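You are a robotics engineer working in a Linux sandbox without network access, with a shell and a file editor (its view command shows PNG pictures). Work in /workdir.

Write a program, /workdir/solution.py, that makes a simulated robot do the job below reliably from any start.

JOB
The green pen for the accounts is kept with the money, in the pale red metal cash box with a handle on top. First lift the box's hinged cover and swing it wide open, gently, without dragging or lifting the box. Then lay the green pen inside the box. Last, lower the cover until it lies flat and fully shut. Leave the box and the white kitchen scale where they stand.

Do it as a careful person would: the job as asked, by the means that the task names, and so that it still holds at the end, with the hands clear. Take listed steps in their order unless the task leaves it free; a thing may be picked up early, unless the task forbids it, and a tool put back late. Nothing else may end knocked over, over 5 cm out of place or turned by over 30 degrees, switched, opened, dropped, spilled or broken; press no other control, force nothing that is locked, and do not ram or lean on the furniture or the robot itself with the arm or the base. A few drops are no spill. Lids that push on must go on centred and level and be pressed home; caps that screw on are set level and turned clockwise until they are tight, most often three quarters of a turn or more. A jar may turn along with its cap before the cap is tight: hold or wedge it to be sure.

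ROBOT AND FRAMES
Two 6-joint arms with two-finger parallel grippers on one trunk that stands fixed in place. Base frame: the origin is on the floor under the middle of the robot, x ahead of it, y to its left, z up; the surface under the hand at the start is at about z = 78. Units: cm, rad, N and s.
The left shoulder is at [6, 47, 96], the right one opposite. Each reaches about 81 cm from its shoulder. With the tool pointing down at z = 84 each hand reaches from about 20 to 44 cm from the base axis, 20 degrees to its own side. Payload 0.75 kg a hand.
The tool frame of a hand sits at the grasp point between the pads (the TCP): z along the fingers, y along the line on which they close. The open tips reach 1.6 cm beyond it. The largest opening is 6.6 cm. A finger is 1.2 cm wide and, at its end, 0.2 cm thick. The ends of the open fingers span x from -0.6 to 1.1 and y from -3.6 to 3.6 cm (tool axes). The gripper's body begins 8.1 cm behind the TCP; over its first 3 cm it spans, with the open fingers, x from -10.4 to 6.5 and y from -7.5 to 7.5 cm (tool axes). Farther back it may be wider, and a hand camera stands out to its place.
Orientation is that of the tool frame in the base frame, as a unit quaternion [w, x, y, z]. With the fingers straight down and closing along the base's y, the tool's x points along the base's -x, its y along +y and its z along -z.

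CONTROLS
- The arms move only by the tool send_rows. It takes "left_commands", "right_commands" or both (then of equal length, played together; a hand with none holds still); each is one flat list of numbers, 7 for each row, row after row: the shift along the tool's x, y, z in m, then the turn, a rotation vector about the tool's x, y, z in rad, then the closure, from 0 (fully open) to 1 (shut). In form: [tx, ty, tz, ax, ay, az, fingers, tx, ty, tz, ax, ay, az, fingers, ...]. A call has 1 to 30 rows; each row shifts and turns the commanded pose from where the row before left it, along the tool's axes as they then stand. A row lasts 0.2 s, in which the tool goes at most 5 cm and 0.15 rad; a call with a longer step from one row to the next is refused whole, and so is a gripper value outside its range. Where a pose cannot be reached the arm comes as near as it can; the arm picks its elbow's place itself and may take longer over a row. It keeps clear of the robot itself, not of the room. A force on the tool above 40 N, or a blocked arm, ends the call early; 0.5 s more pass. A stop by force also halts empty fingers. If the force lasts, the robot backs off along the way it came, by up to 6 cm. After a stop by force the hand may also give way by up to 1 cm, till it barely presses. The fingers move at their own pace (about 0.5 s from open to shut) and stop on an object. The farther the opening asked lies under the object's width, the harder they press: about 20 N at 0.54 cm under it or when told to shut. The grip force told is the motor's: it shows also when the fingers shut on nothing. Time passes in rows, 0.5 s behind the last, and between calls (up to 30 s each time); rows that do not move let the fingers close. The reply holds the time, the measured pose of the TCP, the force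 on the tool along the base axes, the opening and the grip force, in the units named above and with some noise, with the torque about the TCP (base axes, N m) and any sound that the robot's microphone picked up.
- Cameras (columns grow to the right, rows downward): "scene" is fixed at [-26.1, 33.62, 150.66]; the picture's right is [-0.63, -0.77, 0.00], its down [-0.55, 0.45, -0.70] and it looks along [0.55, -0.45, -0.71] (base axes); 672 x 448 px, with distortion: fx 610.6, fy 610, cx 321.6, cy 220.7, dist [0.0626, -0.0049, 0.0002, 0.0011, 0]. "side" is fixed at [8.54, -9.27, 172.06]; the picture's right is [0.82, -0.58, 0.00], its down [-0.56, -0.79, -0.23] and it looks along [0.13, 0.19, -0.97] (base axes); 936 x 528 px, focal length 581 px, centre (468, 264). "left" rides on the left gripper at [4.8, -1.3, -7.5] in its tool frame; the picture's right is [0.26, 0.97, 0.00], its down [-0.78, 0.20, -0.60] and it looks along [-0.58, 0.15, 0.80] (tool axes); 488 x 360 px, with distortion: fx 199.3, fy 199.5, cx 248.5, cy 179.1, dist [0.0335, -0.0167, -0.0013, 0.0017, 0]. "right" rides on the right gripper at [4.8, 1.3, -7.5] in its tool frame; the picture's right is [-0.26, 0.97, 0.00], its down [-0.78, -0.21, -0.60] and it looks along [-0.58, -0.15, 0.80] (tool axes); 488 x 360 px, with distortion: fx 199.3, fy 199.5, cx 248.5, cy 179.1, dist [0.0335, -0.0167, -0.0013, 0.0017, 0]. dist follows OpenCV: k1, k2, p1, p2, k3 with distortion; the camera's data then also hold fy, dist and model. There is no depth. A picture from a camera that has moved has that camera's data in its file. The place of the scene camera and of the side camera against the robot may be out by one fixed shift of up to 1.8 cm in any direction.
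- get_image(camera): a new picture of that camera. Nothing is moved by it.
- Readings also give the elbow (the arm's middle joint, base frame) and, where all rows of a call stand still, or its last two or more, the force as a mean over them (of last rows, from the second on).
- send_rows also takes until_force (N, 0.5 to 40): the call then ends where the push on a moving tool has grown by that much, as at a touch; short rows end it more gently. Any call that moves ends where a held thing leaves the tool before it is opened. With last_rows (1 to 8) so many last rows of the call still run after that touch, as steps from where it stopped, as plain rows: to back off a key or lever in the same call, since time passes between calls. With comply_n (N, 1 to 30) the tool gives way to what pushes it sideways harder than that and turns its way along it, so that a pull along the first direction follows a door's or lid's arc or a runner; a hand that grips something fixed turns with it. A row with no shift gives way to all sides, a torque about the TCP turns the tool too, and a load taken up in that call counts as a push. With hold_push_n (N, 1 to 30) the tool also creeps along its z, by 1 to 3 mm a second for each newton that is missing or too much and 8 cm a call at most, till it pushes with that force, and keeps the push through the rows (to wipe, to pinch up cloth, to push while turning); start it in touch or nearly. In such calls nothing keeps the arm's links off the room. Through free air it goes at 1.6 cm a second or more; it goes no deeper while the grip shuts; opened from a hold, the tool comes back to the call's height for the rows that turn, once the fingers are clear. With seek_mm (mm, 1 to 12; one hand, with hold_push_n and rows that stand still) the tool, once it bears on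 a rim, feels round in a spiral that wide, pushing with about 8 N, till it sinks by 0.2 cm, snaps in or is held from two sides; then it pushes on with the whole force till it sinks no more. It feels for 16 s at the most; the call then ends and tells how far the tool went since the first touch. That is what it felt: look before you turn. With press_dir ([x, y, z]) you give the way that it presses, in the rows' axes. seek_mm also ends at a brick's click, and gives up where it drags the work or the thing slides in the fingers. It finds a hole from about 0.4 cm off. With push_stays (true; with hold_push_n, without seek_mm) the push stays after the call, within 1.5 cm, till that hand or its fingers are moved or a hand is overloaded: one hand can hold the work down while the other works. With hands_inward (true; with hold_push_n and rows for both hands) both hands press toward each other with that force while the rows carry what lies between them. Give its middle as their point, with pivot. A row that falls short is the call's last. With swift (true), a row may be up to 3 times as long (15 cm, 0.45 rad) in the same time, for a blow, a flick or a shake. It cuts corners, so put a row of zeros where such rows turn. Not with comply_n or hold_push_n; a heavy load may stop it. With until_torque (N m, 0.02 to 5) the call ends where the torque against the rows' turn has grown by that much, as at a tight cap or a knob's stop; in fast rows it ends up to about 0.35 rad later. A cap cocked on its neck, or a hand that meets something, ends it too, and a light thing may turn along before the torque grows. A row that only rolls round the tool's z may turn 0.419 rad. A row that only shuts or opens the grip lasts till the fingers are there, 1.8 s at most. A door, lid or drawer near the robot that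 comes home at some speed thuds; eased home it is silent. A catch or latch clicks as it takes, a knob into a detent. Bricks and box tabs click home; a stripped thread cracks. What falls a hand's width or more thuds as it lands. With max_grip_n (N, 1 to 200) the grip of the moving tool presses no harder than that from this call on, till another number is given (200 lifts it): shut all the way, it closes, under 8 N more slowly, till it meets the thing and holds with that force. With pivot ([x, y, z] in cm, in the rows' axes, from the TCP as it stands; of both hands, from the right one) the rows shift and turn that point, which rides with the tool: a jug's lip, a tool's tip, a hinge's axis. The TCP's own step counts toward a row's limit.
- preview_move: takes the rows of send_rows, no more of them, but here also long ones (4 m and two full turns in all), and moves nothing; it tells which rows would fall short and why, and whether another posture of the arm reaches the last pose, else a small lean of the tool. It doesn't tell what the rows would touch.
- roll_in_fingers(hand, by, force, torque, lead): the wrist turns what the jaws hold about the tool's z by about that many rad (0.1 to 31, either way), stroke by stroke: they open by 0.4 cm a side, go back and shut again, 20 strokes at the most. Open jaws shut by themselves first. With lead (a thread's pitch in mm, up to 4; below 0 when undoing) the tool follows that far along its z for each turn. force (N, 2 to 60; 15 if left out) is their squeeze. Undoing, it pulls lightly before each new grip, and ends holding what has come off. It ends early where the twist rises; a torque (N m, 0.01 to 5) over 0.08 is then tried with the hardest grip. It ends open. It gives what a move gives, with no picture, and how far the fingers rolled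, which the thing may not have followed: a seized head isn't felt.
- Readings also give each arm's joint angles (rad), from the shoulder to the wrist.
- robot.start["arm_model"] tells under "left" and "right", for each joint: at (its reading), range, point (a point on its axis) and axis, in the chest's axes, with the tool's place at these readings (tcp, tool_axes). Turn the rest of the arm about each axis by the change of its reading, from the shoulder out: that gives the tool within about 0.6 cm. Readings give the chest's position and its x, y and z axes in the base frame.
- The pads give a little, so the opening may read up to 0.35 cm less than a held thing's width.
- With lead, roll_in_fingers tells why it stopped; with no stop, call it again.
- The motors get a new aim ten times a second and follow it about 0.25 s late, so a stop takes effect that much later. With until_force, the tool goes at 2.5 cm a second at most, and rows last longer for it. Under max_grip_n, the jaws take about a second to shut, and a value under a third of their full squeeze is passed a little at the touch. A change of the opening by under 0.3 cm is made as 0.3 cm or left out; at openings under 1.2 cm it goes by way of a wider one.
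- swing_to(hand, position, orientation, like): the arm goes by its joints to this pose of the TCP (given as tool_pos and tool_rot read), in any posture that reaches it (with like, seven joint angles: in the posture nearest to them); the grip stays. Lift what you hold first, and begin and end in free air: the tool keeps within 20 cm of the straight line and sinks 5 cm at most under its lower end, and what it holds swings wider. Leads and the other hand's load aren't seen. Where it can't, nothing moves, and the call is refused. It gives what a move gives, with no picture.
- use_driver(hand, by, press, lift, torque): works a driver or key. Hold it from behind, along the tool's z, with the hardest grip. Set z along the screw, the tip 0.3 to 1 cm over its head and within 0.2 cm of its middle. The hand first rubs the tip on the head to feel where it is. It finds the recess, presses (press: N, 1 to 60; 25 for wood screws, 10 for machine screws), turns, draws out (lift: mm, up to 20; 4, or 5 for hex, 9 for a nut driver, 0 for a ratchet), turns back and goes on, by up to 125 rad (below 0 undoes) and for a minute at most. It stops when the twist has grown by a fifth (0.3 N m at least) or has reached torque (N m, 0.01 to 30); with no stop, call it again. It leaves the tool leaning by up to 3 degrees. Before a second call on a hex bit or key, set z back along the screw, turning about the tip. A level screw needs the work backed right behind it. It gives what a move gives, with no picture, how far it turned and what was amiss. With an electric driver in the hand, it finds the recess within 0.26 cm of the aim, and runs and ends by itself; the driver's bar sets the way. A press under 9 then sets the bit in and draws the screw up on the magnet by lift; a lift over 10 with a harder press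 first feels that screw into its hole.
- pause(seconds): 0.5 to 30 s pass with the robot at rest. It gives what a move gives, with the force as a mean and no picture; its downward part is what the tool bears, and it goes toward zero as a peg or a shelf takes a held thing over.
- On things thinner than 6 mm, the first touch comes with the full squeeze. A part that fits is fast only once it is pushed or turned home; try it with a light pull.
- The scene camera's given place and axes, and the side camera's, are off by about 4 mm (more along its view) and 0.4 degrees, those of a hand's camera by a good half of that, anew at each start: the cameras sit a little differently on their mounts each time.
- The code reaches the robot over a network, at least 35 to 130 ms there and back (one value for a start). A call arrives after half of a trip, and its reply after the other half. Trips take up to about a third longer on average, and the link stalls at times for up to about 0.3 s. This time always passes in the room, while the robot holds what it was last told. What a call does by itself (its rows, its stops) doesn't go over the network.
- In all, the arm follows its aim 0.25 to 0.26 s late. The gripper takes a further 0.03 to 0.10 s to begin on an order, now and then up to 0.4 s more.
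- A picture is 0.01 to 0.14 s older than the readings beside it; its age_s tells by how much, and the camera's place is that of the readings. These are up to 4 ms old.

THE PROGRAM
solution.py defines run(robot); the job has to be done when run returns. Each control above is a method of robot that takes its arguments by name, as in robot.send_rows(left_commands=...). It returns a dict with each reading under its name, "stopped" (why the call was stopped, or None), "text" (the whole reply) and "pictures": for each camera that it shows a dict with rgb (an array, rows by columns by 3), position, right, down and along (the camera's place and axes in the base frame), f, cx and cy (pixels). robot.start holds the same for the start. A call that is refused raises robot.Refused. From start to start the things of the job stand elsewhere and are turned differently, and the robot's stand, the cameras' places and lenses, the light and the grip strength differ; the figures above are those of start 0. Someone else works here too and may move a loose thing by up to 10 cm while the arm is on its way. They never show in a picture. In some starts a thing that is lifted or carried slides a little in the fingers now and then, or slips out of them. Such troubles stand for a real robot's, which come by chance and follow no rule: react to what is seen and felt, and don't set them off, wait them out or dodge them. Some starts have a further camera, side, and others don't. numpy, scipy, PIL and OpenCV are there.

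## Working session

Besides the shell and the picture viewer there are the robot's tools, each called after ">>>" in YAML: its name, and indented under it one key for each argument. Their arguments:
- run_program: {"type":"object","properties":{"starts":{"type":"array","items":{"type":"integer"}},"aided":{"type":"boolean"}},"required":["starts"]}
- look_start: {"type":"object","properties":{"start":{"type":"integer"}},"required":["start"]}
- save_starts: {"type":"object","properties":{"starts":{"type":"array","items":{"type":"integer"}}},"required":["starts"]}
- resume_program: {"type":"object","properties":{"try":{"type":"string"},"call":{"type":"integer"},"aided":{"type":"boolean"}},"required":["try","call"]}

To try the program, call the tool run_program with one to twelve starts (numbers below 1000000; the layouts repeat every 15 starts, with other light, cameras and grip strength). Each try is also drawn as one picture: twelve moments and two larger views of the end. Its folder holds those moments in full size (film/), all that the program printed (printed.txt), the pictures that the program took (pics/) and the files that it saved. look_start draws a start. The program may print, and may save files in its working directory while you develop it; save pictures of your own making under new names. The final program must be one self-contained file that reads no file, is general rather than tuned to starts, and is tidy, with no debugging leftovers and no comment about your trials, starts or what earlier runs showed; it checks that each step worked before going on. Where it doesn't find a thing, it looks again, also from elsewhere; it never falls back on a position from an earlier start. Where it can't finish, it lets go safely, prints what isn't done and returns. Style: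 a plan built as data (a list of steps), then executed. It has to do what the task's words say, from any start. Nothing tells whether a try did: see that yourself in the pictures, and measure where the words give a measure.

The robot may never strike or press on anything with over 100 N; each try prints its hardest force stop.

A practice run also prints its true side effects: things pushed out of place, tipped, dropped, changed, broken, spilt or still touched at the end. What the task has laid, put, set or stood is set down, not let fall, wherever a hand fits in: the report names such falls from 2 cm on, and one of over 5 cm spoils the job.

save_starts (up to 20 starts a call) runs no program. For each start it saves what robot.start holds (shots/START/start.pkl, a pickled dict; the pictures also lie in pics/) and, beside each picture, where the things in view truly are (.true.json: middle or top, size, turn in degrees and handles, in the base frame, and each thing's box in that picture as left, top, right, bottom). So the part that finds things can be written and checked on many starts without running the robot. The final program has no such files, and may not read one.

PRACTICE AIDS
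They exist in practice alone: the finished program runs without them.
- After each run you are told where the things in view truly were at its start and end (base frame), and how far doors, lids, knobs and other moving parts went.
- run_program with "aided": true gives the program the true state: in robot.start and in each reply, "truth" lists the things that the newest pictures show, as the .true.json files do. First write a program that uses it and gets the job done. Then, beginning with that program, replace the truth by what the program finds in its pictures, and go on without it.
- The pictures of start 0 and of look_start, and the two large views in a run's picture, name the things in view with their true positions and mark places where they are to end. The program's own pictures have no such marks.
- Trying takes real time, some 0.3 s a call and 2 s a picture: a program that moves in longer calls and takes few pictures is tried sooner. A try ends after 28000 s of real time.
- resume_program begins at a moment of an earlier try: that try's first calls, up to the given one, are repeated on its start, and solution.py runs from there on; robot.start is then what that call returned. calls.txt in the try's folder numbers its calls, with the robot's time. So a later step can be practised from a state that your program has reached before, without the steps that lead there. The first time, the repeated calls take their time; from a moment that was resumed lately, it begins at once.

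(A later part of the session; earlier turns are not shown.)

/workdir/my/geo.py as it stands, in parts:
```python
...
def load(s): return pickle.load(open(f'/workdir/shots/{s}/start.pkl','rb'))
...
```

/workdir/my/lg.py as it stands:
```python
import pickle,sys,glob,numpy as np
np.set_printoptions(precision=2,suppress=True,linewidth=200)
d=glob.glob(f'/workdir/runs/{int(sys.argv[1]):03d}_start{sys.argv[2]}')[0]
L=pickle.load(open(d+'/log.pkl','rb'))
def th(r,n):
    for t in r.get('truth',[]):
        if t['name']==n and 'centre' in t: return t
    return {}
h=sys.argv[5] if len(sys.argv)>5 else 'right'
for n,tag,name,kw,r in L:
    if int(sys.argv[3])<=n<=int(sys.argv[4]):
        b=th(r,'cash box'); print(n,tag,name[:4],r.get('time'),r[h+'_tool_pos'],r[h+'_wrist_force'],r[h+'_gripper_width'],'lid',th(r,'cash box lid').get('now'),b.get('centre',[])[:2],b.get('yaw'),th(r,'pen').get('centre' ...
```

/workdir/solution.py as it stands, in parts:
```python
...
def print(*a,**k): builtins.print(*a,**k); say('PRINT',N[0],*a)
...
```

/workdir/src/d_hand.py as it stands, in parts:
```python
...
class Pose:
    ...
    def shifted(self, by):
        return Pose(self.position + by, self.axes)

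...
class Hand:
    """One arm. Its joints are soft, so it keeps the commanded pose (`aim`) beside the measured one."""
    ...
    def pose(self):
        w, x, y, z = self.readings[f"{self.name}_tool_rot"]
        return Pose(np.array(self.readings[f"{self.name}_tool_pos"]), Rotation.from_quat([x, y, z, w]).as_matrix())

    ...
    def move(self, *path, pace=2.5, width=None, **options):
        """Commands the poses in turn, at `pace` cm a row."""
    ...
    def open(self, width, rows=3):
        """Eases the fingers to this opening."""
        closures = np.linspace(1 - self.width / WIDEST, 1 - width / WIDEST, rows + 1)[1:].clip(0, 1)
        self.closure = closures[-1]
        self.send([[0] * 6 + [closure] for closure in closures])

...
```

>>> run_program:
  starts: [60,65,68,73]
  aided: true

```text
start 60: the program ran to its end; ended at 192 s after 165 calls; force stops 0; side effects: none; picture: runs/012_start60/film.png
truly, at the start (base frame, cm): cash box lid middle [29.0, 11.0, 84.7], turned to -0.0 degrees (shut 0.0, open 100.0); pen middle [21.1, -6.0, 78.5], turned -90.0 degrees; curry powder drawer middle [48.2, 18.4, 111.9], slid to 0.0 (shut 0.0, open 11.3); coriander drawer middle [48.2, -6.2, 102.4], slid to 0.0 (shut 0.0, open 11.3); cardamom drawer middle [48.2, -6.2, 111.9], slid to 0.0 (shut 0.0, open 11.3); salt drawer middle [48.2, 18.4, 121.4], slid to 0.0 (shut 0.0, open 11.3); cardamom packet middle [50.0, -6.2, 110.4], turned -90.0 degrees; curry powder packet middle [50.0, 18.4, 110.4], turned -90.0 degrees; cumin drawer middle [48.2, 6.1, 102.4], slid to 0.0 (shut 0.0, open 11.3); cloves drawer middle [48.2, 6.1, 111.9], slid to 0.0 (shut 0.0, open 11.3); turmeric drawer middle [48.2, 18.4, 102.4], slid to 0.0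 (shut 0.0, open 11.3); cloves packet middle [50.0, 6.1, 110.4], turned -90.0 degrees; pepper drawer middle [48.2, -18.5, 102.4], slid to 0.0 (shut 0.0, open 11.3); cumin packet middle [50.0, 6.1, 100.9]; sugar drawer middle [48.2, 6.1, 121.4], slid to 0.0 (shut 0.0, open 11.3); fenugreek drawer middle [48.2, -18.5, 111.9], slid to 0.0 (shut 0.0, open 11.3)
truly, at the end (base frame, cm): cash box lid middle [29.4, 11.5, 84.7], turned to -0.0 degrees (shut 0.0, open 100.0); pen middle [28.5, 10.6, 79.0], turned -87.0 degrees; cash box middle [29.6, 11.5, 81.0], turned -88.0 degrees; kitchen scale tare button middle [30.5, -17.5, 79.9], slid to -0.0 (shut 0.0, open 0.2); turmeric drawer middle [48.2, 18.4, 102.4], slid to 0.0 (shut 0.0, open 11.3); coconut jam can middle [42.0, 35.2, 84.0], turned -81.0 degrees; curry powder drawer middle [48.2, 18.4, 111.9], slid to 0.0 (shut 0.0, open 11.3); curry powder packet middle [50.0, 18.4, 110.4], turned -90.0 degrees; sweet corn can middle [42.1, 43.1, 84.0], turned -95.0 degrees; salt drawer middle [48.2, 18.4, 121.4], slid to 0.0 (shut 0.0, open 11.3); pepper drawer middle [48.2, -18.5, 102.4], slid to 0.0 (shut 0.0, open 11.3); cumin drawer middle [48.2, 6.1, 102.4], slid to 0.0 (shut 0.0, open 11.3); cloves drawer middle [48.2, 6.1, 111.9], slid to 0.0 (shut 0.0, open 11.3); fenugreek drawer middle [48.2, -18.5, 111.9], slid to 0.0 (shut 0.0, open 11.3); lychees can middle [42.0, 51.5, 84.0], turned -81.0 degrees; cloves packet middle [50.0, 6.1, 110.4], turned -90.0 degrees
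truly, parts that move: cash box lid turns from 0 (shut) to 100 (open) degrees: -0 at the start, -0 to 91.4 on the way, -0 at the end; curry powder drawer slides from 0 (shut) to 113 (open) mm: 0 at the start, 0 to 0 on the way, 0 at the end; coriander drawer slides from 0 (shut) to 113 (open) mm: 0 at the start, 0 to 0 on the way, 0 at the end; cardamom drawer slides from 0 (shut) to 113 (open) mm: 0 at the start, 0 to 0 on the way, 0 at the end; salt drawer slides from 0 (shut) to 113 (open) mm: 0 at the start, 0 to 0 on the way, 0 at the end; cumin drawer slides from 0 (shut) to 113 (open) mm: 0 at the start, 0 to 0 on the way, 0 at the end; cloves drawer slides from 0 (shut) to 113 (open) mm: 0 at the start, 0 to 0 on the way, 0 at the end; turmeric drawer slides from 0 (shut) to 113 (open) mm: 0 at the start, 0 to 0 on the way, 0 at the end
Done: the green pen is in the box and the cover is shut.

start 65: the program ran to its end; ended at 209 s after 179 calls; force stops 0; side effects: none; picture: runs/012_start65/film.png
truly, at the start (base frame, cm): cash box lid middle [39.9, 8.8, 84.7], turned to -0.0 degrees (shut 0.0, open 100.0); pen middle [32.4, -12.4, 78.5], turned 66.0 degrees; coriander drawer middle [53.2, -11.2, 102.4], slid to 0.0 (shut 0.0, open 11.3); cardamom drawer middle [53.2, -11.2, 111.9], slid to 0.0 (shut 0.0, open 11.3); cumin drawer middle [53.2, 1.1, 102.4], slid to 0.0 (shut 0.0, open 11.3); cloves drawer middle [53.2, 1.1, 111.9], slid to 0.0 (shut 0.0, open 11.3); curry powder drawer middle [53.2, 13.4, 111.9], slid to 0.0 (shut 0.0, open 11.3); dried anchovies drawer middle [53.2, -11.2, 121.4], slid to 0.0 (shut 0.0, open 11.3); turmeric drawer middle [53.2, 13.4, 102.4], slid to 0.0 (shut 0.0, open 11.3); pepper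 drawer middle [53.2, -23.5, 102.4], slid to 0.0 (shut 0.0, open 11.3); fenugreek drawer middle [53.2, -23.5, 111.9], slid to 0.0 (shut 0.0, open 11.3); sugar drawer middle [53.2, 1.1, 121.4], slid to 0.0 (shut 0.0, open 11.3); salt drawer middle [53.2, 13.4, 121.4], slid to 0.0 (shut 0.0, open 11.3); kitchen scale tare button middle [41.4, -19.7, 79.9], slid to -0.0 (shut 0.0, open 0.2); peanuts drawer middle [53.2, -23.5, 121.4], slid to 0.0 (shut 0.0, open 11.3); cash box middle [40.0, 8.8, 81.0], turned -90.0 degrees
truly, at the end (base frame, cm): cash box lid middle [40.0, 9.0, 84.7], turned to -0.0 degrees (shut 0.0, open 100.0); pen middle [40.0, 7.8, 79.0], turned 89.0 degrees; cash box top [40.2, 9.0, 78.3], turned -89.0 degrees; coconut jam can middle [47.0, 30.2, 84.0], turned -81.0 degrees; cash box middle [40.2, 9.0, 81.0], turned -89.0 degrees; sweet corn can middle [47.1, 38.1, 84.0], turned -95.0 degrees; kitchen scale tare button middle [41.4, -19.7, 79.9], slid to -0.0 (shut 0.0, open 0.2); turmeric drawer middle [53.2, 13.4, 102.4], slid to 0.0 (shut 0.0, open 11.3); lychees can middle [38.1, 54.6, 84.0], turned -98.0 degrees; curry powder drawer middle [53.2, 13.4, 111.9], slid to 0.0 (shut 0.0, open 11.3); pepper drawer middle [53.2, -23.5, 102.4], slid to 0.0 (shut 0.0, open 11.3); lychees can middle [47.0, 46.5, 84.0], turned -81.0 degrees; fenugreek drawer middle [53.2, -23.5, 111.9], slid to 0.0 (shut 0.0, open 11.3)
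truly, parts that move: cash box lid turns from 0 (shut) to 100 (open) degrees: -0 at the start, -0 to 91.6 on the way, -0 at the end; coriander drawer slides from 0 (shut) to 113 (open) mm: 0 at the start, 0 to 0 on the way, 0 at the end; cardamom drawer slides from 0 (shut) to 113 (open) mm: 0 at the start, 0 to 0 on the way, 0 at the end; cumin drawer slides from 0 (shut) to 113 (open) mm: 0 at the start, 0 to 0 on the way, 0 at the end; cloves drawer slides from 0 (shut) to 113 (open) mm: 0 at the start, 0 to 0 on the way, 0 at the end; curry powder drawer slides from 0 (shut) to 113 (open) mm: 0 at the start, 0 to 0 on the way, 0 at the end; dried anchovies drawer slides from 0 (shut) to 113 (open) mm: 0 at the start, 0 to 0 on the way, 0 at the end; turmeric drawer slides from 0 (shut) to 113 (open) mm: 0 at the start, 0 to 0 on the way, 0 at the end
Done: the green pen is in the box and the cover is shut.

start 68: the program ran to its end; ended at 1322 s after 1459 calls; force stops 0; side effects: order pen on the floor; order pen was dropped, not set down; picture: runs/012_start68/film.png
truly, at the start (base frame, cm): cash box lid middle [44.9, -6.3, 84.7], turned to -0.0 degrees (shut 0.0, open 100.0); pen middle [29.5, -12.1, 78.5], turned -89.0 degrees; nasi lemak packet middle [46.5, 56.4, 114.3]; coriander drawer middle [58.2, -26.1, 102.4], slid to 0.0 (shut 0.0, open 11.3); cardamom drawer middle [58.2, -26.1, 111.9], slid to 0.0 (shut 0.0, open 11.3); cumin drawer middle [58.2, -13.8, 102.4], slid to 0.0 (shut 0.0, open 11.3); cloves drawer middle [58.2, -13.8, 111.9], slid to 0.0 (shut 0.0, open 11.3); coriander packet middle [60.0, -26.1, 100.9]; evaporated milk can middle [42.9, 47.5, 84.0], turned -95.0 degrees; cumin packet middle [60.0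, -13.8, 100.9]; lychees can middle [43.1, 39.6, 84.0], turned -98.0 degrees; coconut jam can middle [42.9, 55.9, 84.0], turned -91.0 degrees; packet tray middle [52.0, 62.0, 113.1], turned -90.0 degrees; dried anchovies drawer middle [58.2, -26.1, 121.4], slid to 0.0 (shut 0.0, open 11.3); pepper drawer middle [58.2, -38.4, 102.4], slid to 0.0 (shut 0.0, open 11.3); sugar drawer middle [58.2, -13.8, 121.4], slid to 0.0 (shut 0.0, open 11.3)
truly, at the end (base frame, cm): cash box lid middle [53.2, -5.8, 91.3], turned to 91.7 degrees (shut 0.0, open 100.0); pen middle [18.7, -39.5, 0.6], turned 88.0 degrees; cash box top [45.3, -5.8, 78.3], turned -90.0 degrees; lychees can middle [43.1, 39.6, 84.0], turned -98.0 degrees; evaporated milk can middle [42.9, 47.5, 84.0], turned -95.0 degrees; kitchen scale tare button middle [46.4, -34.8, 79.9], slid to -0.0 (shut 0.0, open 0.2); lychees can middle [52.0, 31.5, 84.0], turned -81.0 degrees; sweet corn can middle [52.1, 23.1, 84.0], turned -95.0 degrees; nasi lemak packet middle [46.5, 56.4, 114.3]; coconut jam can middle [52.0, 15.2, 84.0], turned -81.0 degrees; lychees can middle [52.1, 39.5, 84.0], turned -80.0 degrees; coconut jam can middle [42.9, 55.9, 84.0], turned -91.0 degrees
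truly, parts that move: cash box lid turns from 0 (shut) to 100 (open) degrees: -0 at the start, -0 to 91.7 on the way, 91.7 at the end; coriander drawer slides from 0 (shut) to 113 (open) mm: 0 at the start, 0 to 0 on the way, 0 at the end; cardamom drawer slides from 0 (shut) to 113 (open) mm: 0 at the start, 0 to 0 on the way, 0 at the end; cumin drawer slides from 0 (shut) to 113 (open) mm: 0 at the start, 0 to 0 on the way, 0 at the end; cloves drawer slides from 0 (shut) to 113 (open) mm: 0 at the start, 0 to 0 on the way, 0 at the end; dried anchovies drawer slides from 0 (shut) to 113 (open) mm: 0 at the start, 0 to 0 on the way, 0 at the end; pepper drawer slides from 0 (shut) to 113 (open) mm: 0 at the start, 0 to 0 on the way, 0 at the end; sugar drawer slides from 0 (shut) to 113 (open) mm: 0 at the start, 0 to 0 on the way, 0 at the end
Trouble in the step 'lay the green pen in the box': the right arm was stopped: stopped in row 10 (right hand): the held thing left the tool; the commanded pose is now the measured one
Trouble in the step 'lay the green pen in the box': the pen does not lie still
Trouble in the step 'lay the green pen in the box': the pen does not lie still
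Trouble in the step 'lay the green pen in the box': the pen does not lie still
Trouble in the step 'lay the green pen in the box': the pen does not lie still
Trouble in the step 'lay the green pen in the box': the pen does not lie still
Trouble in the step 'lay the green pen in the box': the pen does not lie still
Trouble in the step 'lay the green pen in the box': the pen does not lie still
Not done: lay the green pen in the box; lower the cover; shut the cover; take the hands clear.

start 73: the program ran to its end; ended at 223 s after 186 calls; force stops 3, the hardest at 40 N; side effects: none; picture: runs/012_start73/film.png
truly, at the start (base frame, cm): cash box lid middle [40.0, 11.0, 84.7], turned to -0.0 degrees (shut 0.0, open 100.0); pen middle [31.6, -12.9, 78.5], turned 109.0 degrees; turmeric drawer middle [58.2, 18.4, 102.4], slid to 0.0 (shut 0.0, open 11.3); curry powder drawer middle [58.2, 18.4, 111.9], slid to 0.0 (shut 0.0, open 11.3); cash box middle [40.1, 11.0, 81.0], turned -90.0 degrees; coriander drawer middle [58.2, -6.2, 102.4], slid to 0.0 (shut 0.0, open 11.3); cardamom drawer middle [58.2, -6.2, 111.9], slid to 0.0 (shut 0.0, open 11.3); kitchen scale tare button middle [41.5, -17.5, 79.9], slid to -0.0 (shut 0.0, open 0.2); cumin drawer middle [58.2, 6.1, 102.4], slid to 0.0 (shut 0.0, open 11.3); cloves drawer middle [58.2, 6.1, 111.9], slid to 0.0 (shut 0.0, open 11.3); pepper drawer middle [58.2, -18.5, 102.4], slid to 0.0 (shut 0.0, open 11.3); salt drawer middle [58.2, 18.4, 121.4], slid to 0.0 (shut 0.0, open 11.3); fenugreek drawer middle [58.2, -18.5, 111.9], slid to 0.0 (shut 0.0, open 11.3); dried anchovies drawer middle [58.2, -6.2, 121.4], slid to 0.0 (shut 0.0, open 11.3); sugar drawer middle [58.2, 6.1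, 121.4], slid to 0.0 (shut 0.0, open 11.3); peanuts drawer middle [58.2, -18.5, 121.4], slid to 0.0 (shut 0.0, open 11.3)
truly, at the end (base frame, cm): cash box lid middle [40.1, 11.2, 84.7], turned to -0.0 degrees (shut 0.0, open 100.0); pen middle [39.5, 10.7, 79.0], turned 90.0 degrees; cash box middle [40.3, 11.2, 81.0], turned -89.0 degrees; kitchen scale tare button middle [41.5, -17.5, 79.9], slid to -0.0 (shut 0.0, open 0.2); coconut jam can middle [52.0, 35.2, 84.0], turned -81.0 degrees; turmeric drawer middle [58.2, 18.4, 102.4], slid to 0.0 (shut 0.0, open 11.3)
truly, parts that move: cash box lid turns from 0 (shut) to 100 (open) degrees: -0 at the start, -0 to 92.1 on the way, -0 at the end; turmeric drawer slides from 0 (shut) to 113 (open) mm: 0 at the start, 0 to 0 on the way, 0 at the end; curry powder drawer slides from 0 (shut) to 113 (open) mm: 0 at the start, 0 to 0 on the way, 0 at the end; coriander drawer slides from 0 (shut) to 113 (open) mm: 0 at the start, 0 to 0 on the way, 0 at the end; cardamom drawer slides from 0 (shut) to 113 (open) mm: 0 at the start, 0 to 0 on the way, 0 at the end; kitchen scale tare button slides from 0 (shut) to 2 (open) mm: -0 at the start, -0 to -0 on the way, -0 at the end; cumin drawer slides from 0 (shut) to 113 (open) mm: 0 at the start, 0 to 0 on the way, 0 at the end; cloves drawer slides from 0 (shut) to 113 (open) mm: 0 at the start, 0 to 0 on the way, 0 at the end
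Trouble in the step 'lay the green pen in the box': the right arm was stopped: stopped in row 2 (right hand): the force on the tool passed its limit at 40 N (the readings are from after the stop); the commanded pose is now the measured one
Trouble in the step 'lay the green pen in the box': the right arm was stopped: stopped in row 1 (right hand): the force on the tool passed its limit at 40 N (the readings are from after the stop); the commanded pose is now the measured one
Trouble in the step 'lay the green pen in the box': the right arm was stopped: stopped in row 2 (right hand): the force on the tool passed its limit at 40 N (the readings are from after the stop); the commanded pose is now the measured one
Done: the green pen is in the box and the cover is shut.
```

```bash
cd /workdir; grep -n "" runs/012_start68/out.txt | sed -n '22,75p' | cut -c1-230; grep -n "!!\|PRINT\|grip_pen\|raise_r\|lay_pen" runs/012_start73/out.txt | cut -c1-200
```

```text
22:   67 fit d[0.35 0.12 0.13] yaw 0.2 ang 91.6 (91.7) skew[ 1.3 -0.3 -1.6] 198 0.92 
23:   68 pens [(array([ 30.03, -12.33,  78.63]), 90, 8.0, -0.03)] ([29.5, -12.1, 78.5], -89.0)
24:68 look_into_box t=82 w 6.55 6.55 fork None | lid 91.7 box [52.4, -5.8] 0 pen ([29.5, -12.1, 78.5], -89.0, 0)
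25:   70 pens [(array([ 29.97, -12.23,  78.63]), 91, 7.8, -0.84)] ([29.5, -12.1, 78.5], -89.0)
26:70 find_pen t=85 w 6.55 6.55 fork None | lid 91.7 box [52.4, -5.8] 0 pen ([29.5, -12.1, 78.5], -89.0, 0)
27:   72 pens [(array([ 29.82, -12.07,  78.63]), 90, 8.0, -0.73)] ([29.5, -12.1, 78.5], -89.0)
28:   74 pens [(array([ 29.67, -12.2 ,  78.63]), 90, 8.0, -0.73)] ([29.5, -12.1, 78.5], -89.0)
29:74 close_in_on_pen t=89 w 6.55 3.96 fork None | lid 91.7 box [52.4, -5.8] 0 pen ([29.5, -12.1, 78.5], -89.0, 0)
30:91 grip_pen t=104 w 6.55 0.93 fork None | lid 91.7 box [52.4, -5.8] 0 pen ([29.8, -12.0, 78.5], -89.0, 1)
31:91 pick_up_pen t=104 w 6.55 0.93 fork None | lid 91.7 box [52.4, -5.8] 0 pen ([29.8, -12.0, 78.5], -89.0, 1)
32:!! 92 raise_right ['heard: thud, thud', 'stopped in row 10 (right hand): the held thing left the tool; the commanded pose is now the measured one']
33:92 raise_right t=107 w 6.55 0.0 fork None | lid 91.7 box [52.4, -5.8] 0 pen ([21.0, -38.9, 1.6], 93.0, 80)
34:92 lay_pen t=107 w 6.55 0.0 fork None | lid 91.7 box [52.4, -5.8] 0 pen ([21.0, -38.9, 1.6], 93.0, 80)
35:PRINT 92 Trouble in the step 'lay the green pen in the box': the right arm was stopped: stopped in row 10 (right hand): the held thing left the tool; the commanded pose is now the measured one
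36:95 raise_right t=110 w 6.55 2.15 fork None | lid 91.7 box [52.4, -5.8] 0 pen ([18.7, -39.5, 0.6], 88.0, 144)
37:96 rest_right t=113 w 6.55 6.59 fork None | lid 91.7 box [52.4, -5.8] 0 pen ([18.7, -39.5, 0.6], 88.0, 144)
38:   98 fit d[ 0.33  0.72 -1.25] yaw 0.2 ang 98.9 (91.7) skew[ 0.  -3.7 -1.5] 168 0.96 
39:98 watch_box t=116 w 6.55 6.59 fork None | lid 91.7 box [52.4, -5.8] 0 pen ([18.7, -39.5, 0.6], 88.0, 144)
40:99 rest_hands t=120 w 6.55 6.59 fork None | lid 91.7 box [52.4, -5.8] 0 pen ([18.7, -39.5, 0.6], 88.0, 144)
41:   102 fit d[0.39 0.21 0.08] yaw 0.2 ang 91.5 (91.7) skew[ 1.3 -0.3 -1.6] 204 0.93 
42:   103 pens [] ([18.7, -39.5, 0.6], 88.0)
43:103 look_into_box t=123 w 6.55 6.59 fork None | lid 91.7 box [52.4, -5.8] 0 pen ([18.7, -39.5, 0.6], 88.0, 144)
44:   105 pens [] ([18.7, -39.5, 0.6], 88.0)
45:   107 pens [] ([18.7, -39.5, 0.6], 88.0)
46:   109 pens [] ([18.7, -39.5, 0.6], 88.0)
47:   110 pens [] ([18.7, -39.5, 0.6], 88.0)
48:   111 pens [(array([ 25.23, -23.63,  78.58]), 88, 4.2, 0.35)] ([18.7, -39.5, 0.6], 88.0)
49:111 find_pen t=130 w 6.55 6.59 fork None | lid 91.7 box [52.4, -5.8] 0 pen ([18.7, -39.5, 0.6], 88.0, 144)
50:   113 pens [] ([18.7, -39.5, 0.6], 88.0)
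51:   115 pens [] ([18.7, -39.5, 0.6], 88.0)
52:   117 pens [] ([18.7, -39.5, 0.6], 88.0)
53:   119 pens [] ([18.7, -39.5, 0.6], 88.0)
54:   120 pens [] ([18.7, -39.5, 0.6], 88.0)
55:   121 pens [(array([ 25.23, -23.63,  78.58]), 88, 4.2, 0.4)] ([18.7, -39.5, 0.6], 88.0)
56:121 find_pen t=138 w 6.55 4.07 fork None | lid 91.7 box [52.4, -5.8] 0 pen ([18.7, -39.5, 0.6], 88.0, 144)
57:   123 pens [] ([18.7, -39.5, 0.6], 88.0)
58:   125 pens [] ([18.7, -39.5, 0.6], 88.0)
59:   127 pens [] ([18.7, -39.5, 0.6], 88.0)
60:   129 pens [] ([18.7, -39.5, 0.6], 88.0)
61:   130 pens [] ([18.7, -39.5, 0.6], 88.0)
62:   131 pens [(array([ 25.24, -23.63,  78.58]), 88, 4.2, 0.45)] ([18.7, -39.5, 0.6], 88.0)
63:131 find_pen t=147 w 6.55 4.07 fork None | lid 91.7 box [52.4, -5.8] 0 pen ([18.7, -39.5, 0.6], 88.0, 144)
64:   133 pens [] ([18.7, -39.5, 0.6], 88.0)
65:   135 pens [] ([18.7, -39.5, 0.6], 88.0)
66:   137 pens [] ([18.7, -39.5, 0.6], 88.0)
67:   139 pens [] ([18.7, -39.5, 0.6], 88.0)
68:   140 pens [] ([18.7, -39.5, 0.6], 88.0)
69:   141 pens [(array([ 25.22, -23.63,  78.58]), 88, 4.2, 0.42)] ([18.7, -39.5, 0.6], 88.0)
70:141 find_pen t=155 w 6.55 4.07 fork None | lid 91.7 box [52.4, -5.8] 0 pen ([18.7, -39.5, 0.6], 88.0, 144)
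71:   143 pens [] ([18.7, -39.5, 0.6], 88.0)
72:   145 pens [] ([18.7, -39.5, 0.6], 88.0)
73:   147 pens [] ([18.7, -39.5, 0.6], 88.0)
74:   149 pens [] ([18.7, -39.5, 0.6], 88.0)
75:   150 pens [] ([18.7, -39.5, 0.6], 88.0)
30:96 grip_pen t=104 w 6.6 1.18 fork None | lid 92.1 box [47.4, 11.2] 0 pen ([32.0, -12.7, 78.5], 108.0, 18)
32:98 raise_right t=108 w 6.6 1.15 fork None | lid 92.1 box [47.4, 11.2] 0 pen ([31.8, -12.6, 88.8], 109.0, 18)
33:!! 104 lay_pen ['stopped in row 2 (right hand): the force on the tool passed its limit at 40 N (the readings are from after the stop); the commanded pose is now the measured one']
34:104 lay_pen t=116 w 6.6 1.15 fork None | lid 92.1 box [47.4, 11.2] 0 pen ([39.4, 10.6, 81.1], 90.0, 13)
35:PRINT 104 Trouble in the step 'lay the green pen in the box': the right arm was stopped: stopped in row 2 (right hand): the force on the tool passed its limit at 40 N (the readings are from after t
36:107 raise_right t=120 w 6.6 1.15 fork None | lid 92.1 box [47.4, 11.2] 0 pen ([37.5, 10.7, 88.6], 90.0, 13)
37:!! 108 lay_pen ['stopped in row 1 (right hand): the force on the tool passed its limit at 40 N (the readings are from after the stop); the commanded pose is now the measured one']
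38:108 lay_pen t=121 w 6.6 1.15 fork None | lid 92.1 box [47.4, 11.2] 0 pen ([37.4, 10.6, 88.5], 90.0, 13)
39:PRINT 108 Trouble in the step 'lay the green pen in the box': the right arm was stopped: stopped in row 1 (right hand): the force on the tool passed its limit at 40 N (the readings are from after t
40:120 raise_right t=135 w 6.6 2.16 fork None | lid 92.1 box [47.4, 11.2] 0 pen ([39.5, 10.7, 79.0], 89.0, 54)
41:!! 121 lay_pen ['stopped in row 2 (right hand): the force on the tool passed its limit at 40 N (the readings are from after the stop); the commanded pose is now the measured one']
42:121 lay_pen t=136 w 6.6 5.47 fork None | lid 92.1 box [47.4, 11.2] 0 pen ([39.5, 10.7, 79.0], 89.0, 54)
43:PRINT 121 Trouble in the step 'lay the green pen in the box': the right arm was stopped: stopped in row 2 (right hand): the force on the tool passed its limit at 40 N (the readings are from after t
69:PRINT 186 Done: the green pen is in the box and the cover is shut.
```

View /workdir/runs/012_start68/film.png

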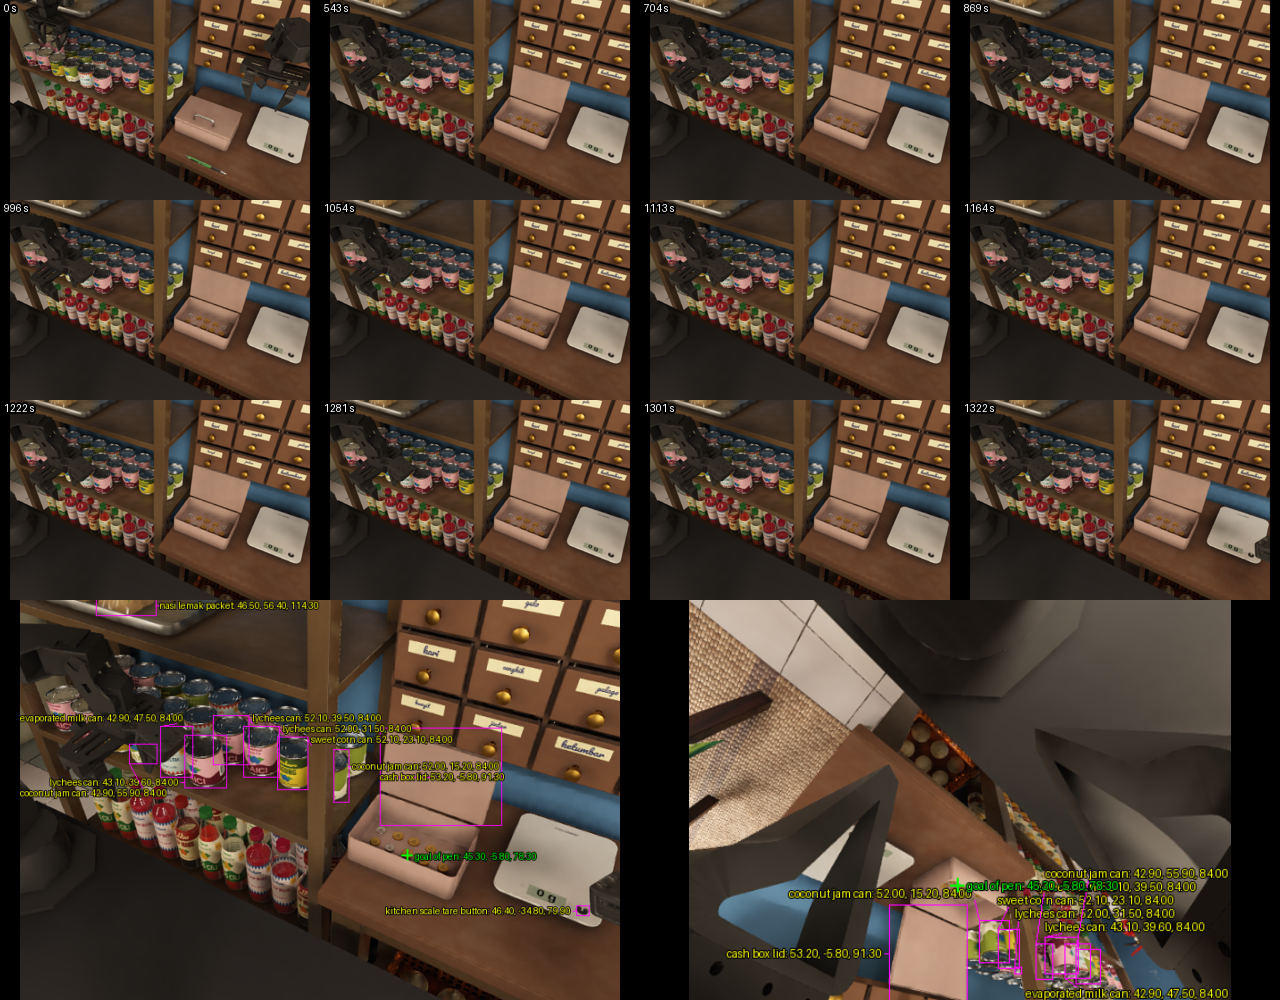

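```bash
cd /workdir/my && python3 lg.py 12 68 74 93 | cut -c1-150; python3 lg.py 12 73 78 123 | cut -c1-150; sed -n '90,94p' ../runs/012_start68/calls.txt | cut -c1-400
```

```text
74 close_in_on_pen get_ 88.6 [30.03, -15.45, 84.55] [2.9, 1.8, 6.5] 3.96 lid 91.7 [45.3, -5.8] -90.0 [29.5, -12.1, 78.5]
75 grip_pen send 89.8 [29.36, -14.52, 81.69] [-7.2, -10.2, 4.6] 3.96 lid 91.7 [45.3, -5.8] -90.0 [29.5, -12.1, 78.5]
76 grip_pen send 90.6 [29.66, -13.99, 81.94] [-8.3, -10.0, 3.6] 3.96 lid 91.7 [45.3, -5.8] -90.0 [29.5, -12.1, 78.5]
77 grip_pen send 91.6 [29.81, -13.83, 80.88] [-4.0, -5.6, 5.1] 2.77 lid 91.7 [45.3, -5.8] -90.0 [29.5, -12.1, 78.5]
78 grip_pen send 92.4 [29.83, -13.79, 80.61] [-4.1, -4.7, 5.5] 2.77 lid 91.7 [45.3, -5.8] -90.0 [29.5, -12.1, 78.5]
79 grip_pen send 93.1 [29.91, -13.72, 80.45] [-0.1, -2.1, 5.7] 2.77 lid 91.7 [45.3, -5.8] -90.0 [29.5, -12.1, 78.5]
80 grip_pen send 93.9 [29.92, -13.7, 80.26] [0.3, -1.0, 6.2] 2.77 lid 91.7 [45.3, -5.8] -90.0 [29.5, -12.1, 78.5]
81 grip_pen send 94.7 [29.92, -13.67, 79.99] [0.4, 0.1, 6.2] 2.77 lid 91.7 [45.3, -5.8] -90.0 [29.5, -12.1, 78.5]
82 grip_pen send 95.4 [29.98, -13.62, 79.83] [3.3, 2.4, 6.7] 2.77 lid 91.7 [45.3, -5.8] -90.0 [29.5, -12.1, 78.5]
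83 grip_pen send 96.2 [29.97, -13.61, 79.75] [-0.4, -3.6, 12.9] 2.74 lid 91.7 [45.3, -5.8] -90.0 [29.5, -12.1, 78.5]
84 grip_pen send 97.0 [29.94, -13.63, 79.75] [-0.6, -0.3, -1.4] 2.77 lid 91.7 [45.3, -5.8] -90.0 [29.5, -12.1, 78.5]
85 grip_pen send 98.4 [29.89, -13.68, 79.77] [-0.4, -0.6, -0.3] 1.52 lid 91.7 [45.3, -5.8] -90.0 [29.6, -12.1, 78.5]
86 grip_pen send 99.1 [29.88, -13.69, 79.77] [-0.3, -0.4, 0.2] 1.52 lid 91.7 [45.3, -5.8] -90.0 [29.6, -12.1, 78.5]
87 grip_pen send 99.9 [29.88, -13.69, 79.77] [2.2, 1.4, 5.5] 1.52 lid 91.7 [45.3, -5.8] -90.0 [29.6, -12.1, 78.5]
88 grip_pen send 100.7 [29.89, -13.69, 79.76] [0.6, -0.1, 8.0] 1.48 lid 91.7 [45.3, -5.8] -90.0 [29.6, -12.1, 78.5]
89 grip_pen send 101.5 [29.91, -13.68, 79.76] [0.4, -2.1, 12.3] 1.44 lid 91.7 [45.3, -5.8] -90.0 [29.6, -12.1, 78.5]
90 grip_pen send 102.2 [29.92, -13.69, 79.76] [-2.5, -3.6, 7.7] 1.44 lid 91.7 [45.3, -5.8] -90.0 [29.6, -12.1, 78.5]
91 grip_pen send 103.8 [29.89, -13.61, 79.75] [0.2, 1.0, 6.4] 0.93 lid 91.7 [45.3, -5.8] -90.0 [29.8, -12.0, 78.5]
92 raise_right send 107.0 [29.64, -14.08, 87.76] [-0.1, 1.5, 1.3] 0.0 lid 91.7 [45.3, -5.8] -90.0 [21.0, -38.9, 1.6]
93 rest_right send 108.2 [29.63, -14.07, 87.76] [-0.4, 1.1, 0.2] 2.15 lid 91.7 [45.3, -5.8] -90.0 [18.7, -39.5, 0.6]
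78 grip_pen send 88.5 [31.95, -14.52, 82.22] [-3.0, -4.4, 1.1] 3.98 lid 92.1 [40.3, 11.2] -90.0 [31.6, -12.9, 78.5]
79 grip_pen send 89.4 [32.27, -14.26, 81.72] [-3.5, -4.0, 3.9] 2.78 lid 92.1 [40.3, 11.2] -90.0 [31.6, -12.9, 78.5]
80 grip_pen send 90.2 [32.27, -14.23, 81.49] [-0.3, -1.1, 5.4] 2.78 lid 92.1 [40.3, 11.2] -90.0 [31.6, -12.9, 78.5]
81 grip_pen send 90.9 [32.33, -14.21, 81.21] [0.5, 0.2, 5.5] 2.78 lid 92.1 [40.3, 11.2] -90.0 [31.6, -12.9, 78.5]
82 grip_pen send 91.7 [32.36, -14.18, 80.99] [0.3, 0.6, 6.1] 2.78 lid 92.1 [40.3, 11.2] -90.0 [31.6, -12.9, 78.5]
83 grip_pen send 92.4 [32.35, -14.19, 80.78] [-0.3, -1.2, 6.1] 2.78 lid 92.1 [40.3, 11.2] -90.0 [31.6, -12.9, 78.5]
84 grip_pen send 93.2 [32.38, -14.15, 80.53] [0.6, 0.9, 5.2] 2.78 lid 92.1 [40.3, 11.2] -90.0 [31.6, -12.9, 78.5]
85 grip_pen send 93.9 [32.37, -14.15, 80.24] [-0.1, -0.1, 5.8] 2.78 lid 92.1 [40.3, 11.2] -90.0 [31.6, -12.9, 78.5]
86 grip_pen send 94.7 [32.41, -14.13, 79.94] [1.5, 0.5, 6.0] 2.78 lid 92.1 [40.3, 11.2] -90.0 [31.6, -12.9, 78.5]
87 grip_pen send 95.4 [32.39, -14.13, 79.72] [-0.3, -1.8, 5.9] 2.78 lid 92.1 [40.3, 11.2] -90.0 [31.6, -12.9, 78.5]
88 grip_pen send 96.2 [32.41, -14.11, 79.64] [-1.7, -1.6, 10.6] 2.76 lid 92.1 [40.3, 11.2] -90.0 [31.6, -12.9, 78.5]
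89 grip_pen send 97.0 [32.37, -14.13, 79.65] [1.7, 1.6, -1.5] 2.83 lid 92.1 [40.3, 11.2] -90.0 [31.6, -12.9, 78.5]
90 grip_pen send 98.4 [32.36, -14.2, 79.64] [0.0, 0.7, -1.6] 1.51 lid 92.1 [40.3, 11.2] -90.0 [32.0, -12.8, 78.5]
91 grip_pen send 99.2 [32.35, -14.21, 79.64] [2.6, 1.5, 1.6] 1.51 lid 92.1 [40.3, 11.2] -90.0 [32.0, -12.8, 78.5]
92 grip_pen send 100.0 [32.36, -14.21, 79.64] [1.9, 1.7, 3.6] 1.51 lid 92.1 [40.3, 11.2] -90.0 [32.0, -12.8, 78.5]
93 grip_pen send 100.7 [32.37, -14.2, 79.64] [2.6, -0.4, 6.5] 1.49 lid 92.1 [40.3, 11.2] -90.0 [32.0, -12.8, 78.5]
94 grip_pen send 101.5 [32.39, -14.18, 79.63] [4.1, 0.6, 10.0] 1.44 lid 92.1 [40.3, 11.2] -90.0 [32.0, -12.8, 78.5]
95 grip_pen send 102.2 [32.39, -14.19, 79.63] [2.8, -0.6, 9.4] 1.44 lid 92.1 [40.3, 11.2] -90.0 [32.0, -12.8, 78.5]
96 grip_pen send 104.0 [32.41, -14.11, 79.64] [2.5, 0.1, 3.2] 1.18 lid 92.1 [40.3, 11.2] -90.0 [32.0, -12.7, 78.5]
97 raise_right send 106.7 [32.0, -14.49, 88.35] [-1.7, -0.8, -10.1] 1.15 lid 92.1 [40.3, 11.2] -90.0 [31.4, -13.1, 87.2]
98 raise_right send 107.7 [32.36, -14.06, 89.98] [-2.8, 0.3, -10.1] 1.15 lid 92.1 [40.3, 11.2] -90.0 [31.8, -12.6, 88.8]
99 lay_pen send 110.8 [37.51, 9.97, 90.8] [-16.7, -31.2, -4.5] 1.15 lid 92.1 [40.3, 11.2] -90.0 [38.0, 11.0, 89.2]
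100 lay_pen send 111.6 [37.3, 9.92, 90.24] [-11.3, -20.3, -2.1] 1.15 lid 92.1 [40.3, 11.2] -90.0 [37.7, 11.0, 88.6]
101 lay_pen send 112.9 [38.38, 9.84, 86.98] [-17.1, -29.8, -0.7] 1.15 lid 92.1 [40.3, 11.2] -90.0 [38.8, 10.9, 85.4]
102 lay_pen send 113.7 [39.07, 9.93, 87.12] [-16.3, -26.6, -1.2] 1.15 lid 92.1 [40.3, 11.2] -90.0 [39.5, 11.0, 85.5]
103 lay_pen send 115.0 [38.98, 9.63, 81.97] [16.0, 27.7, -1.6] 1.15 lid 92.1 [40.3, 11.2] -90.0 [39.4, 10.6, 80.4]
104 lay_pen send 116.3 [38.96, 9.61, 82.69] [-13.7, -23.5, -1.8] 1.15 lid 92.1 [40.3, 11.2] -90.0 [39.4, 10.6, 81.1]
105 raise_right send 117.4 [38.9, 9.51, 85.29] [-5.0, -10.0, -3.9] 1.15 lid 92.1 [40.3, 11.2] -90.0 [39.3, 10.5, 83.7]
106 raise_right send 119.2 [37.12, 9.6, 88.58] [10.9, 20.5, -3.5] 1.15 lid 92.1 [40.3, 11.2] -90.0 [37.5, 10.6, 87.0]
107 raise_right send 120.1 [37.03, 9.66, 90.18] [20.6, 34.5, 2.2] 1.15 lid 92.1 [40.3, 11.2] -90.0 [37.5, 10.7, 88.6]
108 lay_pen send 121.0 [36.97, 9.6, 90.09] [-14.2, -25.7, -5.8] 1.15 lid 92.1 [40.3, 11.2] -90.0 [37.4, 10.6, 88.5]
109 lay_pen send 121.8 [37.03, 9.85, 90.04] [-4.6, -7.5, 0.2] 1.15 lid 92.1 [40.3, 11.2] -90.0 [37.5, 10.9, 88.5]
110 lay_pen send 123.3 [38.94, 10.05, 87.8] [-6.8, -10.7, 1.2] 1.15 lid 92.1 [40.3, 11.2] -90.0 [39.4, 11.1, 86.3]
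111 lay_pen send 124.1 [38.96, 9.85, 86.71] [-1.7, -0.9, 0.2] 1.15 lid 92.1 [40.3, 11.2] -90.0 [39.4, 10.9, 85.1]
112 lay_pen send 124.9 [38.9, 9.73, 86.72] [-14.0, -22.4, -3.5] 1.15 lid 92.1 [40.3, 11.2] -90.0 [39.3, 10.7, 85.2]
113 lay_pen send 126.2 [39.15, 9.99, 84.19] [9.5, 14.5, 4.3] 1.15 lid 92.1 [40.3, 11.2] -90.0 [39.7, 11.0, 82.6]
114 lay_pen send 127.2 [39.12, 9.85, 83.94] [-16.9, -27.8, 0.0] 1.15 lid 92.1 [40.3, 11.2] -90.0 [39.6, 10.9, 82.4]
115 lay_pen send 128.3 [39.23, 10.04, 82.27] [5.1, 7.5, 5.3] 1.15 lid 92.1 [40.3, 11.2] -90.0 [39.8, 11.1, 80.7]
116 lay_pen send 129.1 [38.9, 9.68, 80.87] [4.0, 6.2, 1.7] 1.15 lid 92.1 [40.3, 11.2] -90.0 [39.4, 10.7, 79.3]
117 lay_pen send 129.8 [38.86, 9.67, 81.05] [9.0, 14.5, 0.5] 1.15 lid 92.1 [40.3, 11.2] -90.0 [39.4, 10.7, 79.5]
118 lay_pen send 131.2 [38.86, 9.71, 80.95] [13.4, 21.2, 0.5] 2.16 lid 92.1 [40.3, 11.2] -90.0 [39.5, 10.7, 79.0]
119 raise_right send 132.7 [38.52, 9.26, 83.95] [-2.1, -4.0, -8.1] 2.16 lid 92.1 [40.3, 11.2] -90.0 [39.5, 10.7, 79.0]
120 raise_right send 134.7 [37.09, 9.9, 90.53] [18.3, 34.0, 0.9] 2.16 lid 92.1 [40.3, 11.2] -90.0 [39.5, 10.7, 79.0]
121 lay_pen send 135.5 [36.94, 9.56, 91.19] [-16.3, -30.0, -5.5] 5.47 lid 92.1 [40.3, 11.2] -90.0 [39.5, 10.7, 79.0]
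122 rest_right send 139.9 [14.2, -39.62, 101.85] [4.9, 6.0, 6.1] 6.58 lid 92.1 [40.3, 11.2] -90.0 [39.5, 10.7, 79.0]
123 watch_box send 141.8 [14.16, -39.81, 101.79] [3.1, 5.8, 4.6] 6.58 lid 92.1 [40.3, 11.2] -90.0 [39.5, 10.7, 79.0]
90 102.2 s send_rows
91 103.8 s send_rows
92 107.0 s send_rows
93 108.2 s send_rows
94 109.2 s send_rows
```

```bash
cd /workdir && cat src/a_head.py src/b_vision.py src/c_pen.py src/d_hand.py src/e_poses.py > solution.py && cat >> solution.py <<'E'

np.set_printoptions(precision=2,suppress=True,linewidth=200)
def run(robot):
    r=Hand(robot,'right',dict(robot.start)); r.closure=1.0
    out=open('out.txt','w')
    def show():
        p=[t for t in r.readings.get('truth',[]) if t['name']=='pen' and 'centre' in t]
        print(r.readings['time'],r.pose.position,r.width,r.readings['right_finger_force'],p and (p[0]['centre'],p[0]['yaw'],p[0].get('tilt'),p[0].get('size')),[l for l in r.readings['text'].split('\n') if 'heard' in l],file=out,flush=True)
    show()
    try:
        for i in range(14):
            r.move(r.aim.shifted(0.95*Z)); show()
            if i in (3,7): robot.get_image(camera='right'); robot.get_image(camera='scene')
    except Trouble as t:
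        show(); print(t,file=out)
    robot.get_image(camera='right'); robot.get_image(camera='scene')
E
cd my; python3 - <<'E'
import pickle,numpy as np
for st in (73,65,60):
  L=pickle.load(open(f'../runs/012_start{st}/log.pkl','rb'))
  for n,tag,name,kw,r in L:
    if tag in('lay_pen','look_into_box','raise_right') and name=='send_rows' and r['right_joint angles'][3]<0.75: print(st,n,tag,r['right_tool_pos'],r['right_joint angles'][3],round(np.linalg.norm(r['right_wrist_force'])))
E
```

```text
73 99 lay_pen [37.51, 9.97, 90.8] 0.56 36
73 100 lay_pen [37.3, 9.92, 90.24] 0.513 23
73 101 lay_pen [38.38, 9.84, 86.98] 0.499 34
73 102 lay_pen [39.07, 9.93, 87.12] 0.393 31
73 103 lay_pen [38.98, 9.63, 81.97] 0.543 32
73 104 lay_pen [38.96, 9.61, 82.69] 0.553 27
73 105 raise_right [38.9, 9.51, 85.29] 0.471 12
73 106 raise_right [37.12, 9.6, 88.58] 0.503 23
73 107 raise_right [37.03, 9.66, 90.18] 0.506 40
73 108 lay_pen [36.97, 9.6, 90.09] 0.518 30
73 109 lay_pen [37.03, 9.85, 90.04] 0.52 9
73 110 lay_pen [38.94, 10.05, 87.8] 0.438 13
73 111 lay_pen [38.96, 9.85, 86.71] 0.469 2
73 112 lay_pen [38.9, 9.73, 86.72] 0.468 27
73 113 lay_pen [39.15, 9.99, 84.19] 0.548 18
73 114 lay_pen [39.12, 9.85, 83.94] 0.553 33
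73 115 lay_pen [39.23, 10.04, 82.27] 0.564 11
73 116 lay_pen [38.9, 9.68, 80.87] 0.604 8
73 117 lay_pen [38.86, 9.67, 81.05] 0.599 17
73 118 lay_pen [38.86, 9.71, 80.95] 0.602 25
73 119 raise_right [38.52, 9.26, 83.95] 0.515 9
73 120 raise_right [37.09, 9.9, 90.53] 0.492 39
73 121 lay_pen [36.94, 9.56, 91.19] 0.538 35
65 102 lay_pen [38.97, 6.52, 86.19] 0.738 30
65 103 lay_pen [39.44, 6.75, 86.49] 0.712 22
65 104 lay_pen [39.69, 7.13, 84.0] 0.744 8
```

>>> resume_program:
  try: "runs/012_start68"
  call: 91
  aided: true

```text
start 68: the program ran to its end; ended at 111 s after 12 calls; force stops 0; side effects: order pen is still touched; order pen was dropped, not set down; picture: runs/013_start68/film.png
truly, at the start (base frame, cm): cash box lid middle [44.9, -6.3, 84.7], turned to -0.0 degrees (shut 0.0, open 100.0); pen middle [29.5, -12.1, 78.5], turned -89.0 degrees; nasi lemak packet middle [46.5, 56.4, 114.3]; coriander drawer middle [58.2, -26.1, 102.4], slid to 0.0 (shut 0.0, open 11.3); cardamom drawer middle [58.2, -26.1, 111.9], slid to 0.0 (shut 0.0, open 11.3); cumin drawer middle [58.2, -13.8, 102.4], slid to 0.0 (shut 0.0, open 11.3); cloves drawer middle [58.2, -13.8, 111.9], slid to 0.0 (shut 0.0, open 11.3); coriander packet middle [60.0, -26.1, 100.9]; evaporated milk can middle [42.9, 47.5, 84.0], turned -95.0 degrees; cumin packet middle [60.0, -13.8, 100.9]; lychees can middle [43.1, 39.6, 84.0], turned -98.0 degrees; coconut jam can middle [42.9, 55.9, 84.0], turned -91.0 degrees; packet tray middle [52.0, 62.0, 113.1], turned -90.0 degrees; dried anchovies drawer middle [58.2, -26.1, 121.4], slid to 0.0 (shut 0.0, open 11.3); pepper drawer middle [58.2, -38.4, 102.4], slid to 0.0 (shut 0.0, open 11.3); sugar drawer middle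 [58.2, -13.8, 121.4], slid to 0.0 (shut 0.0, open 11.3)
truly, at the end (base frame, cm): cash box lid middle [53.2, -5.8, 91.3], turned to 91.7 degrees (shut 0.0, open 100.0); pen middle [9.2, 4.8, 14.4], turned 101.0 degrees; cash box top [45.3, -5.8, 78.3], turned -90.0 degrees; coin middle [44.8, -8.6, 78.5], turned -83.0 degrees; cash box middle [45.3, -5.8, 81.0], turned -90.0 degrees; coin middle [44.9, -5.4, 78.5], turned -80.0 degrees; coin middle [48.5, -12.0, 78.5], turned -88.0 degrees; coin middle [48.2, -8.7, 78.5], turned -96.0 degrees; coin middle [44.7, -1.9, 78.5], turned -79.0 degrees; coin middle [44.7, 1.1, 78.5], turned -86.0 degrees; coin middle [48.1, 1.4, 78.5], turned -98.0 degrees; kitchen scale tare button middle [46.4, -34.8, 79.9], slid to -0.0 (shut 0.0, open 0.2); kitchen scale middle [55.0, -29.3, 78.9], turned -90.0 degrees; cumin drawer middle [58.2, -13.8, 102.4], slid to 0.0 (shut 0.0, open 11.3); cumin packet middle [60.0, -13.8, 100.9]; coriander drawer middle [58.2, -26.1, 102.4], slid to 0.0 (shut 0.0, open 11.3)
truly, parts that move: cash box lid turns from 0 (shut) to 100 (open) degrees: -0 at the start, -0 to 91.7 on the way, 91.7 at the end; coriander drawer slides from 0 (shut) to 113 (open) mm: 0 at the start, 0 to 0 on the way, 0 at the end; cardamom drawer slides from 0 (shut) to 113 (open) mm: 0 at the start, 0 to 0 on the way, 0 at the end; cumin drawer slides from 0 (shut) to 113 (open) mm: 0 at the start, 0 to 0 on the way, 0 at the end; cloves drawer slides from 0 (shut) to 113 (open) mm: 0 at the start, 0 to 0 on the way, 0 at the end; dried anchovies drawer slides from 0 (shut) to 113 (open) mm: 0 at the start, 0 to 0 on the way, 0 at the end; pepper drawer slides from 0 (shut) to 113 (open) mm: 0 at the start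, 0 to 0 on the way, 0 at the end; sugar drawer slides from 0 (shut) to 113 (open) mm: 0 at the start, 0 to 0 on the way, 0 at the end
```

```bash
cd /workdir && cat runs/013_start68/out.txt; ls runs/013_start68/pics
```

```text
103.8 [ 29.88 -13.62  79.76] 0.93 15.1 ([29.8, -12.0, 78.5], -89.0, 1, [14.2, 1.2, 1.0]) []
104.6 [ 29.75 -13.78  79.77] 0.93 14.8 ([29.7, -12.2, 78.5], -89.0, 2, [14.2, 1.2, 1.0]) []
105.3 [ 29.5  -14.14  80.1 ] 0.93 14.6 ([29.4, -12.5, 78.8], -89.0, 2, [14.2, 1.2, 1.0]) []
106.1 [ 29.36 -14.27  80.92] 0.93 14.8 ([29.2, -12.7, 79.6], -89.0, 3, [14.2, 1.2, 1.0]) []
106.9 [ 29.4  -14.25  81.8 ] 0.93 14.3 ([29.3, -12.6, 80.6], -89.0, 3, [14.2, 1.2, 1.0]) []
107.8 [ 29.5  -14.14  82.78] 0.93 15.0 ([29.3, -12.5, 81.5], -89.0, 3, [14.2, 1.2, 1.0]) []
108.6 [ 29.48 -14.14  83.71] 0.93 14.9 ([29.3, -12.5, 82.4], -89.0, 3, [14.2, 1.2, 1.0]) []
109.3 [ 29.45 -14.21  84.65] 0.96 0.3 ([29.3, -12.6, 83.4], -89.0, 3, [14.2, 1.2, 1.0]) []
110.6 [ 29.45 -14.18  85.53] 0.0 16.2 ([9.2, 4.8, 14.4], 101.0, 58, [14.2, 1.2, 1.0]) ['heard: thud']
the right arm was stopped: stopped in row 1 (right hand): the held thing left the tool; the commanded pose is now the measured one
115_right.json
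115_right.png
116_scene.json
116_scene.png
121_right.json
121_right.png
122_scene.json
122_scene.png
```

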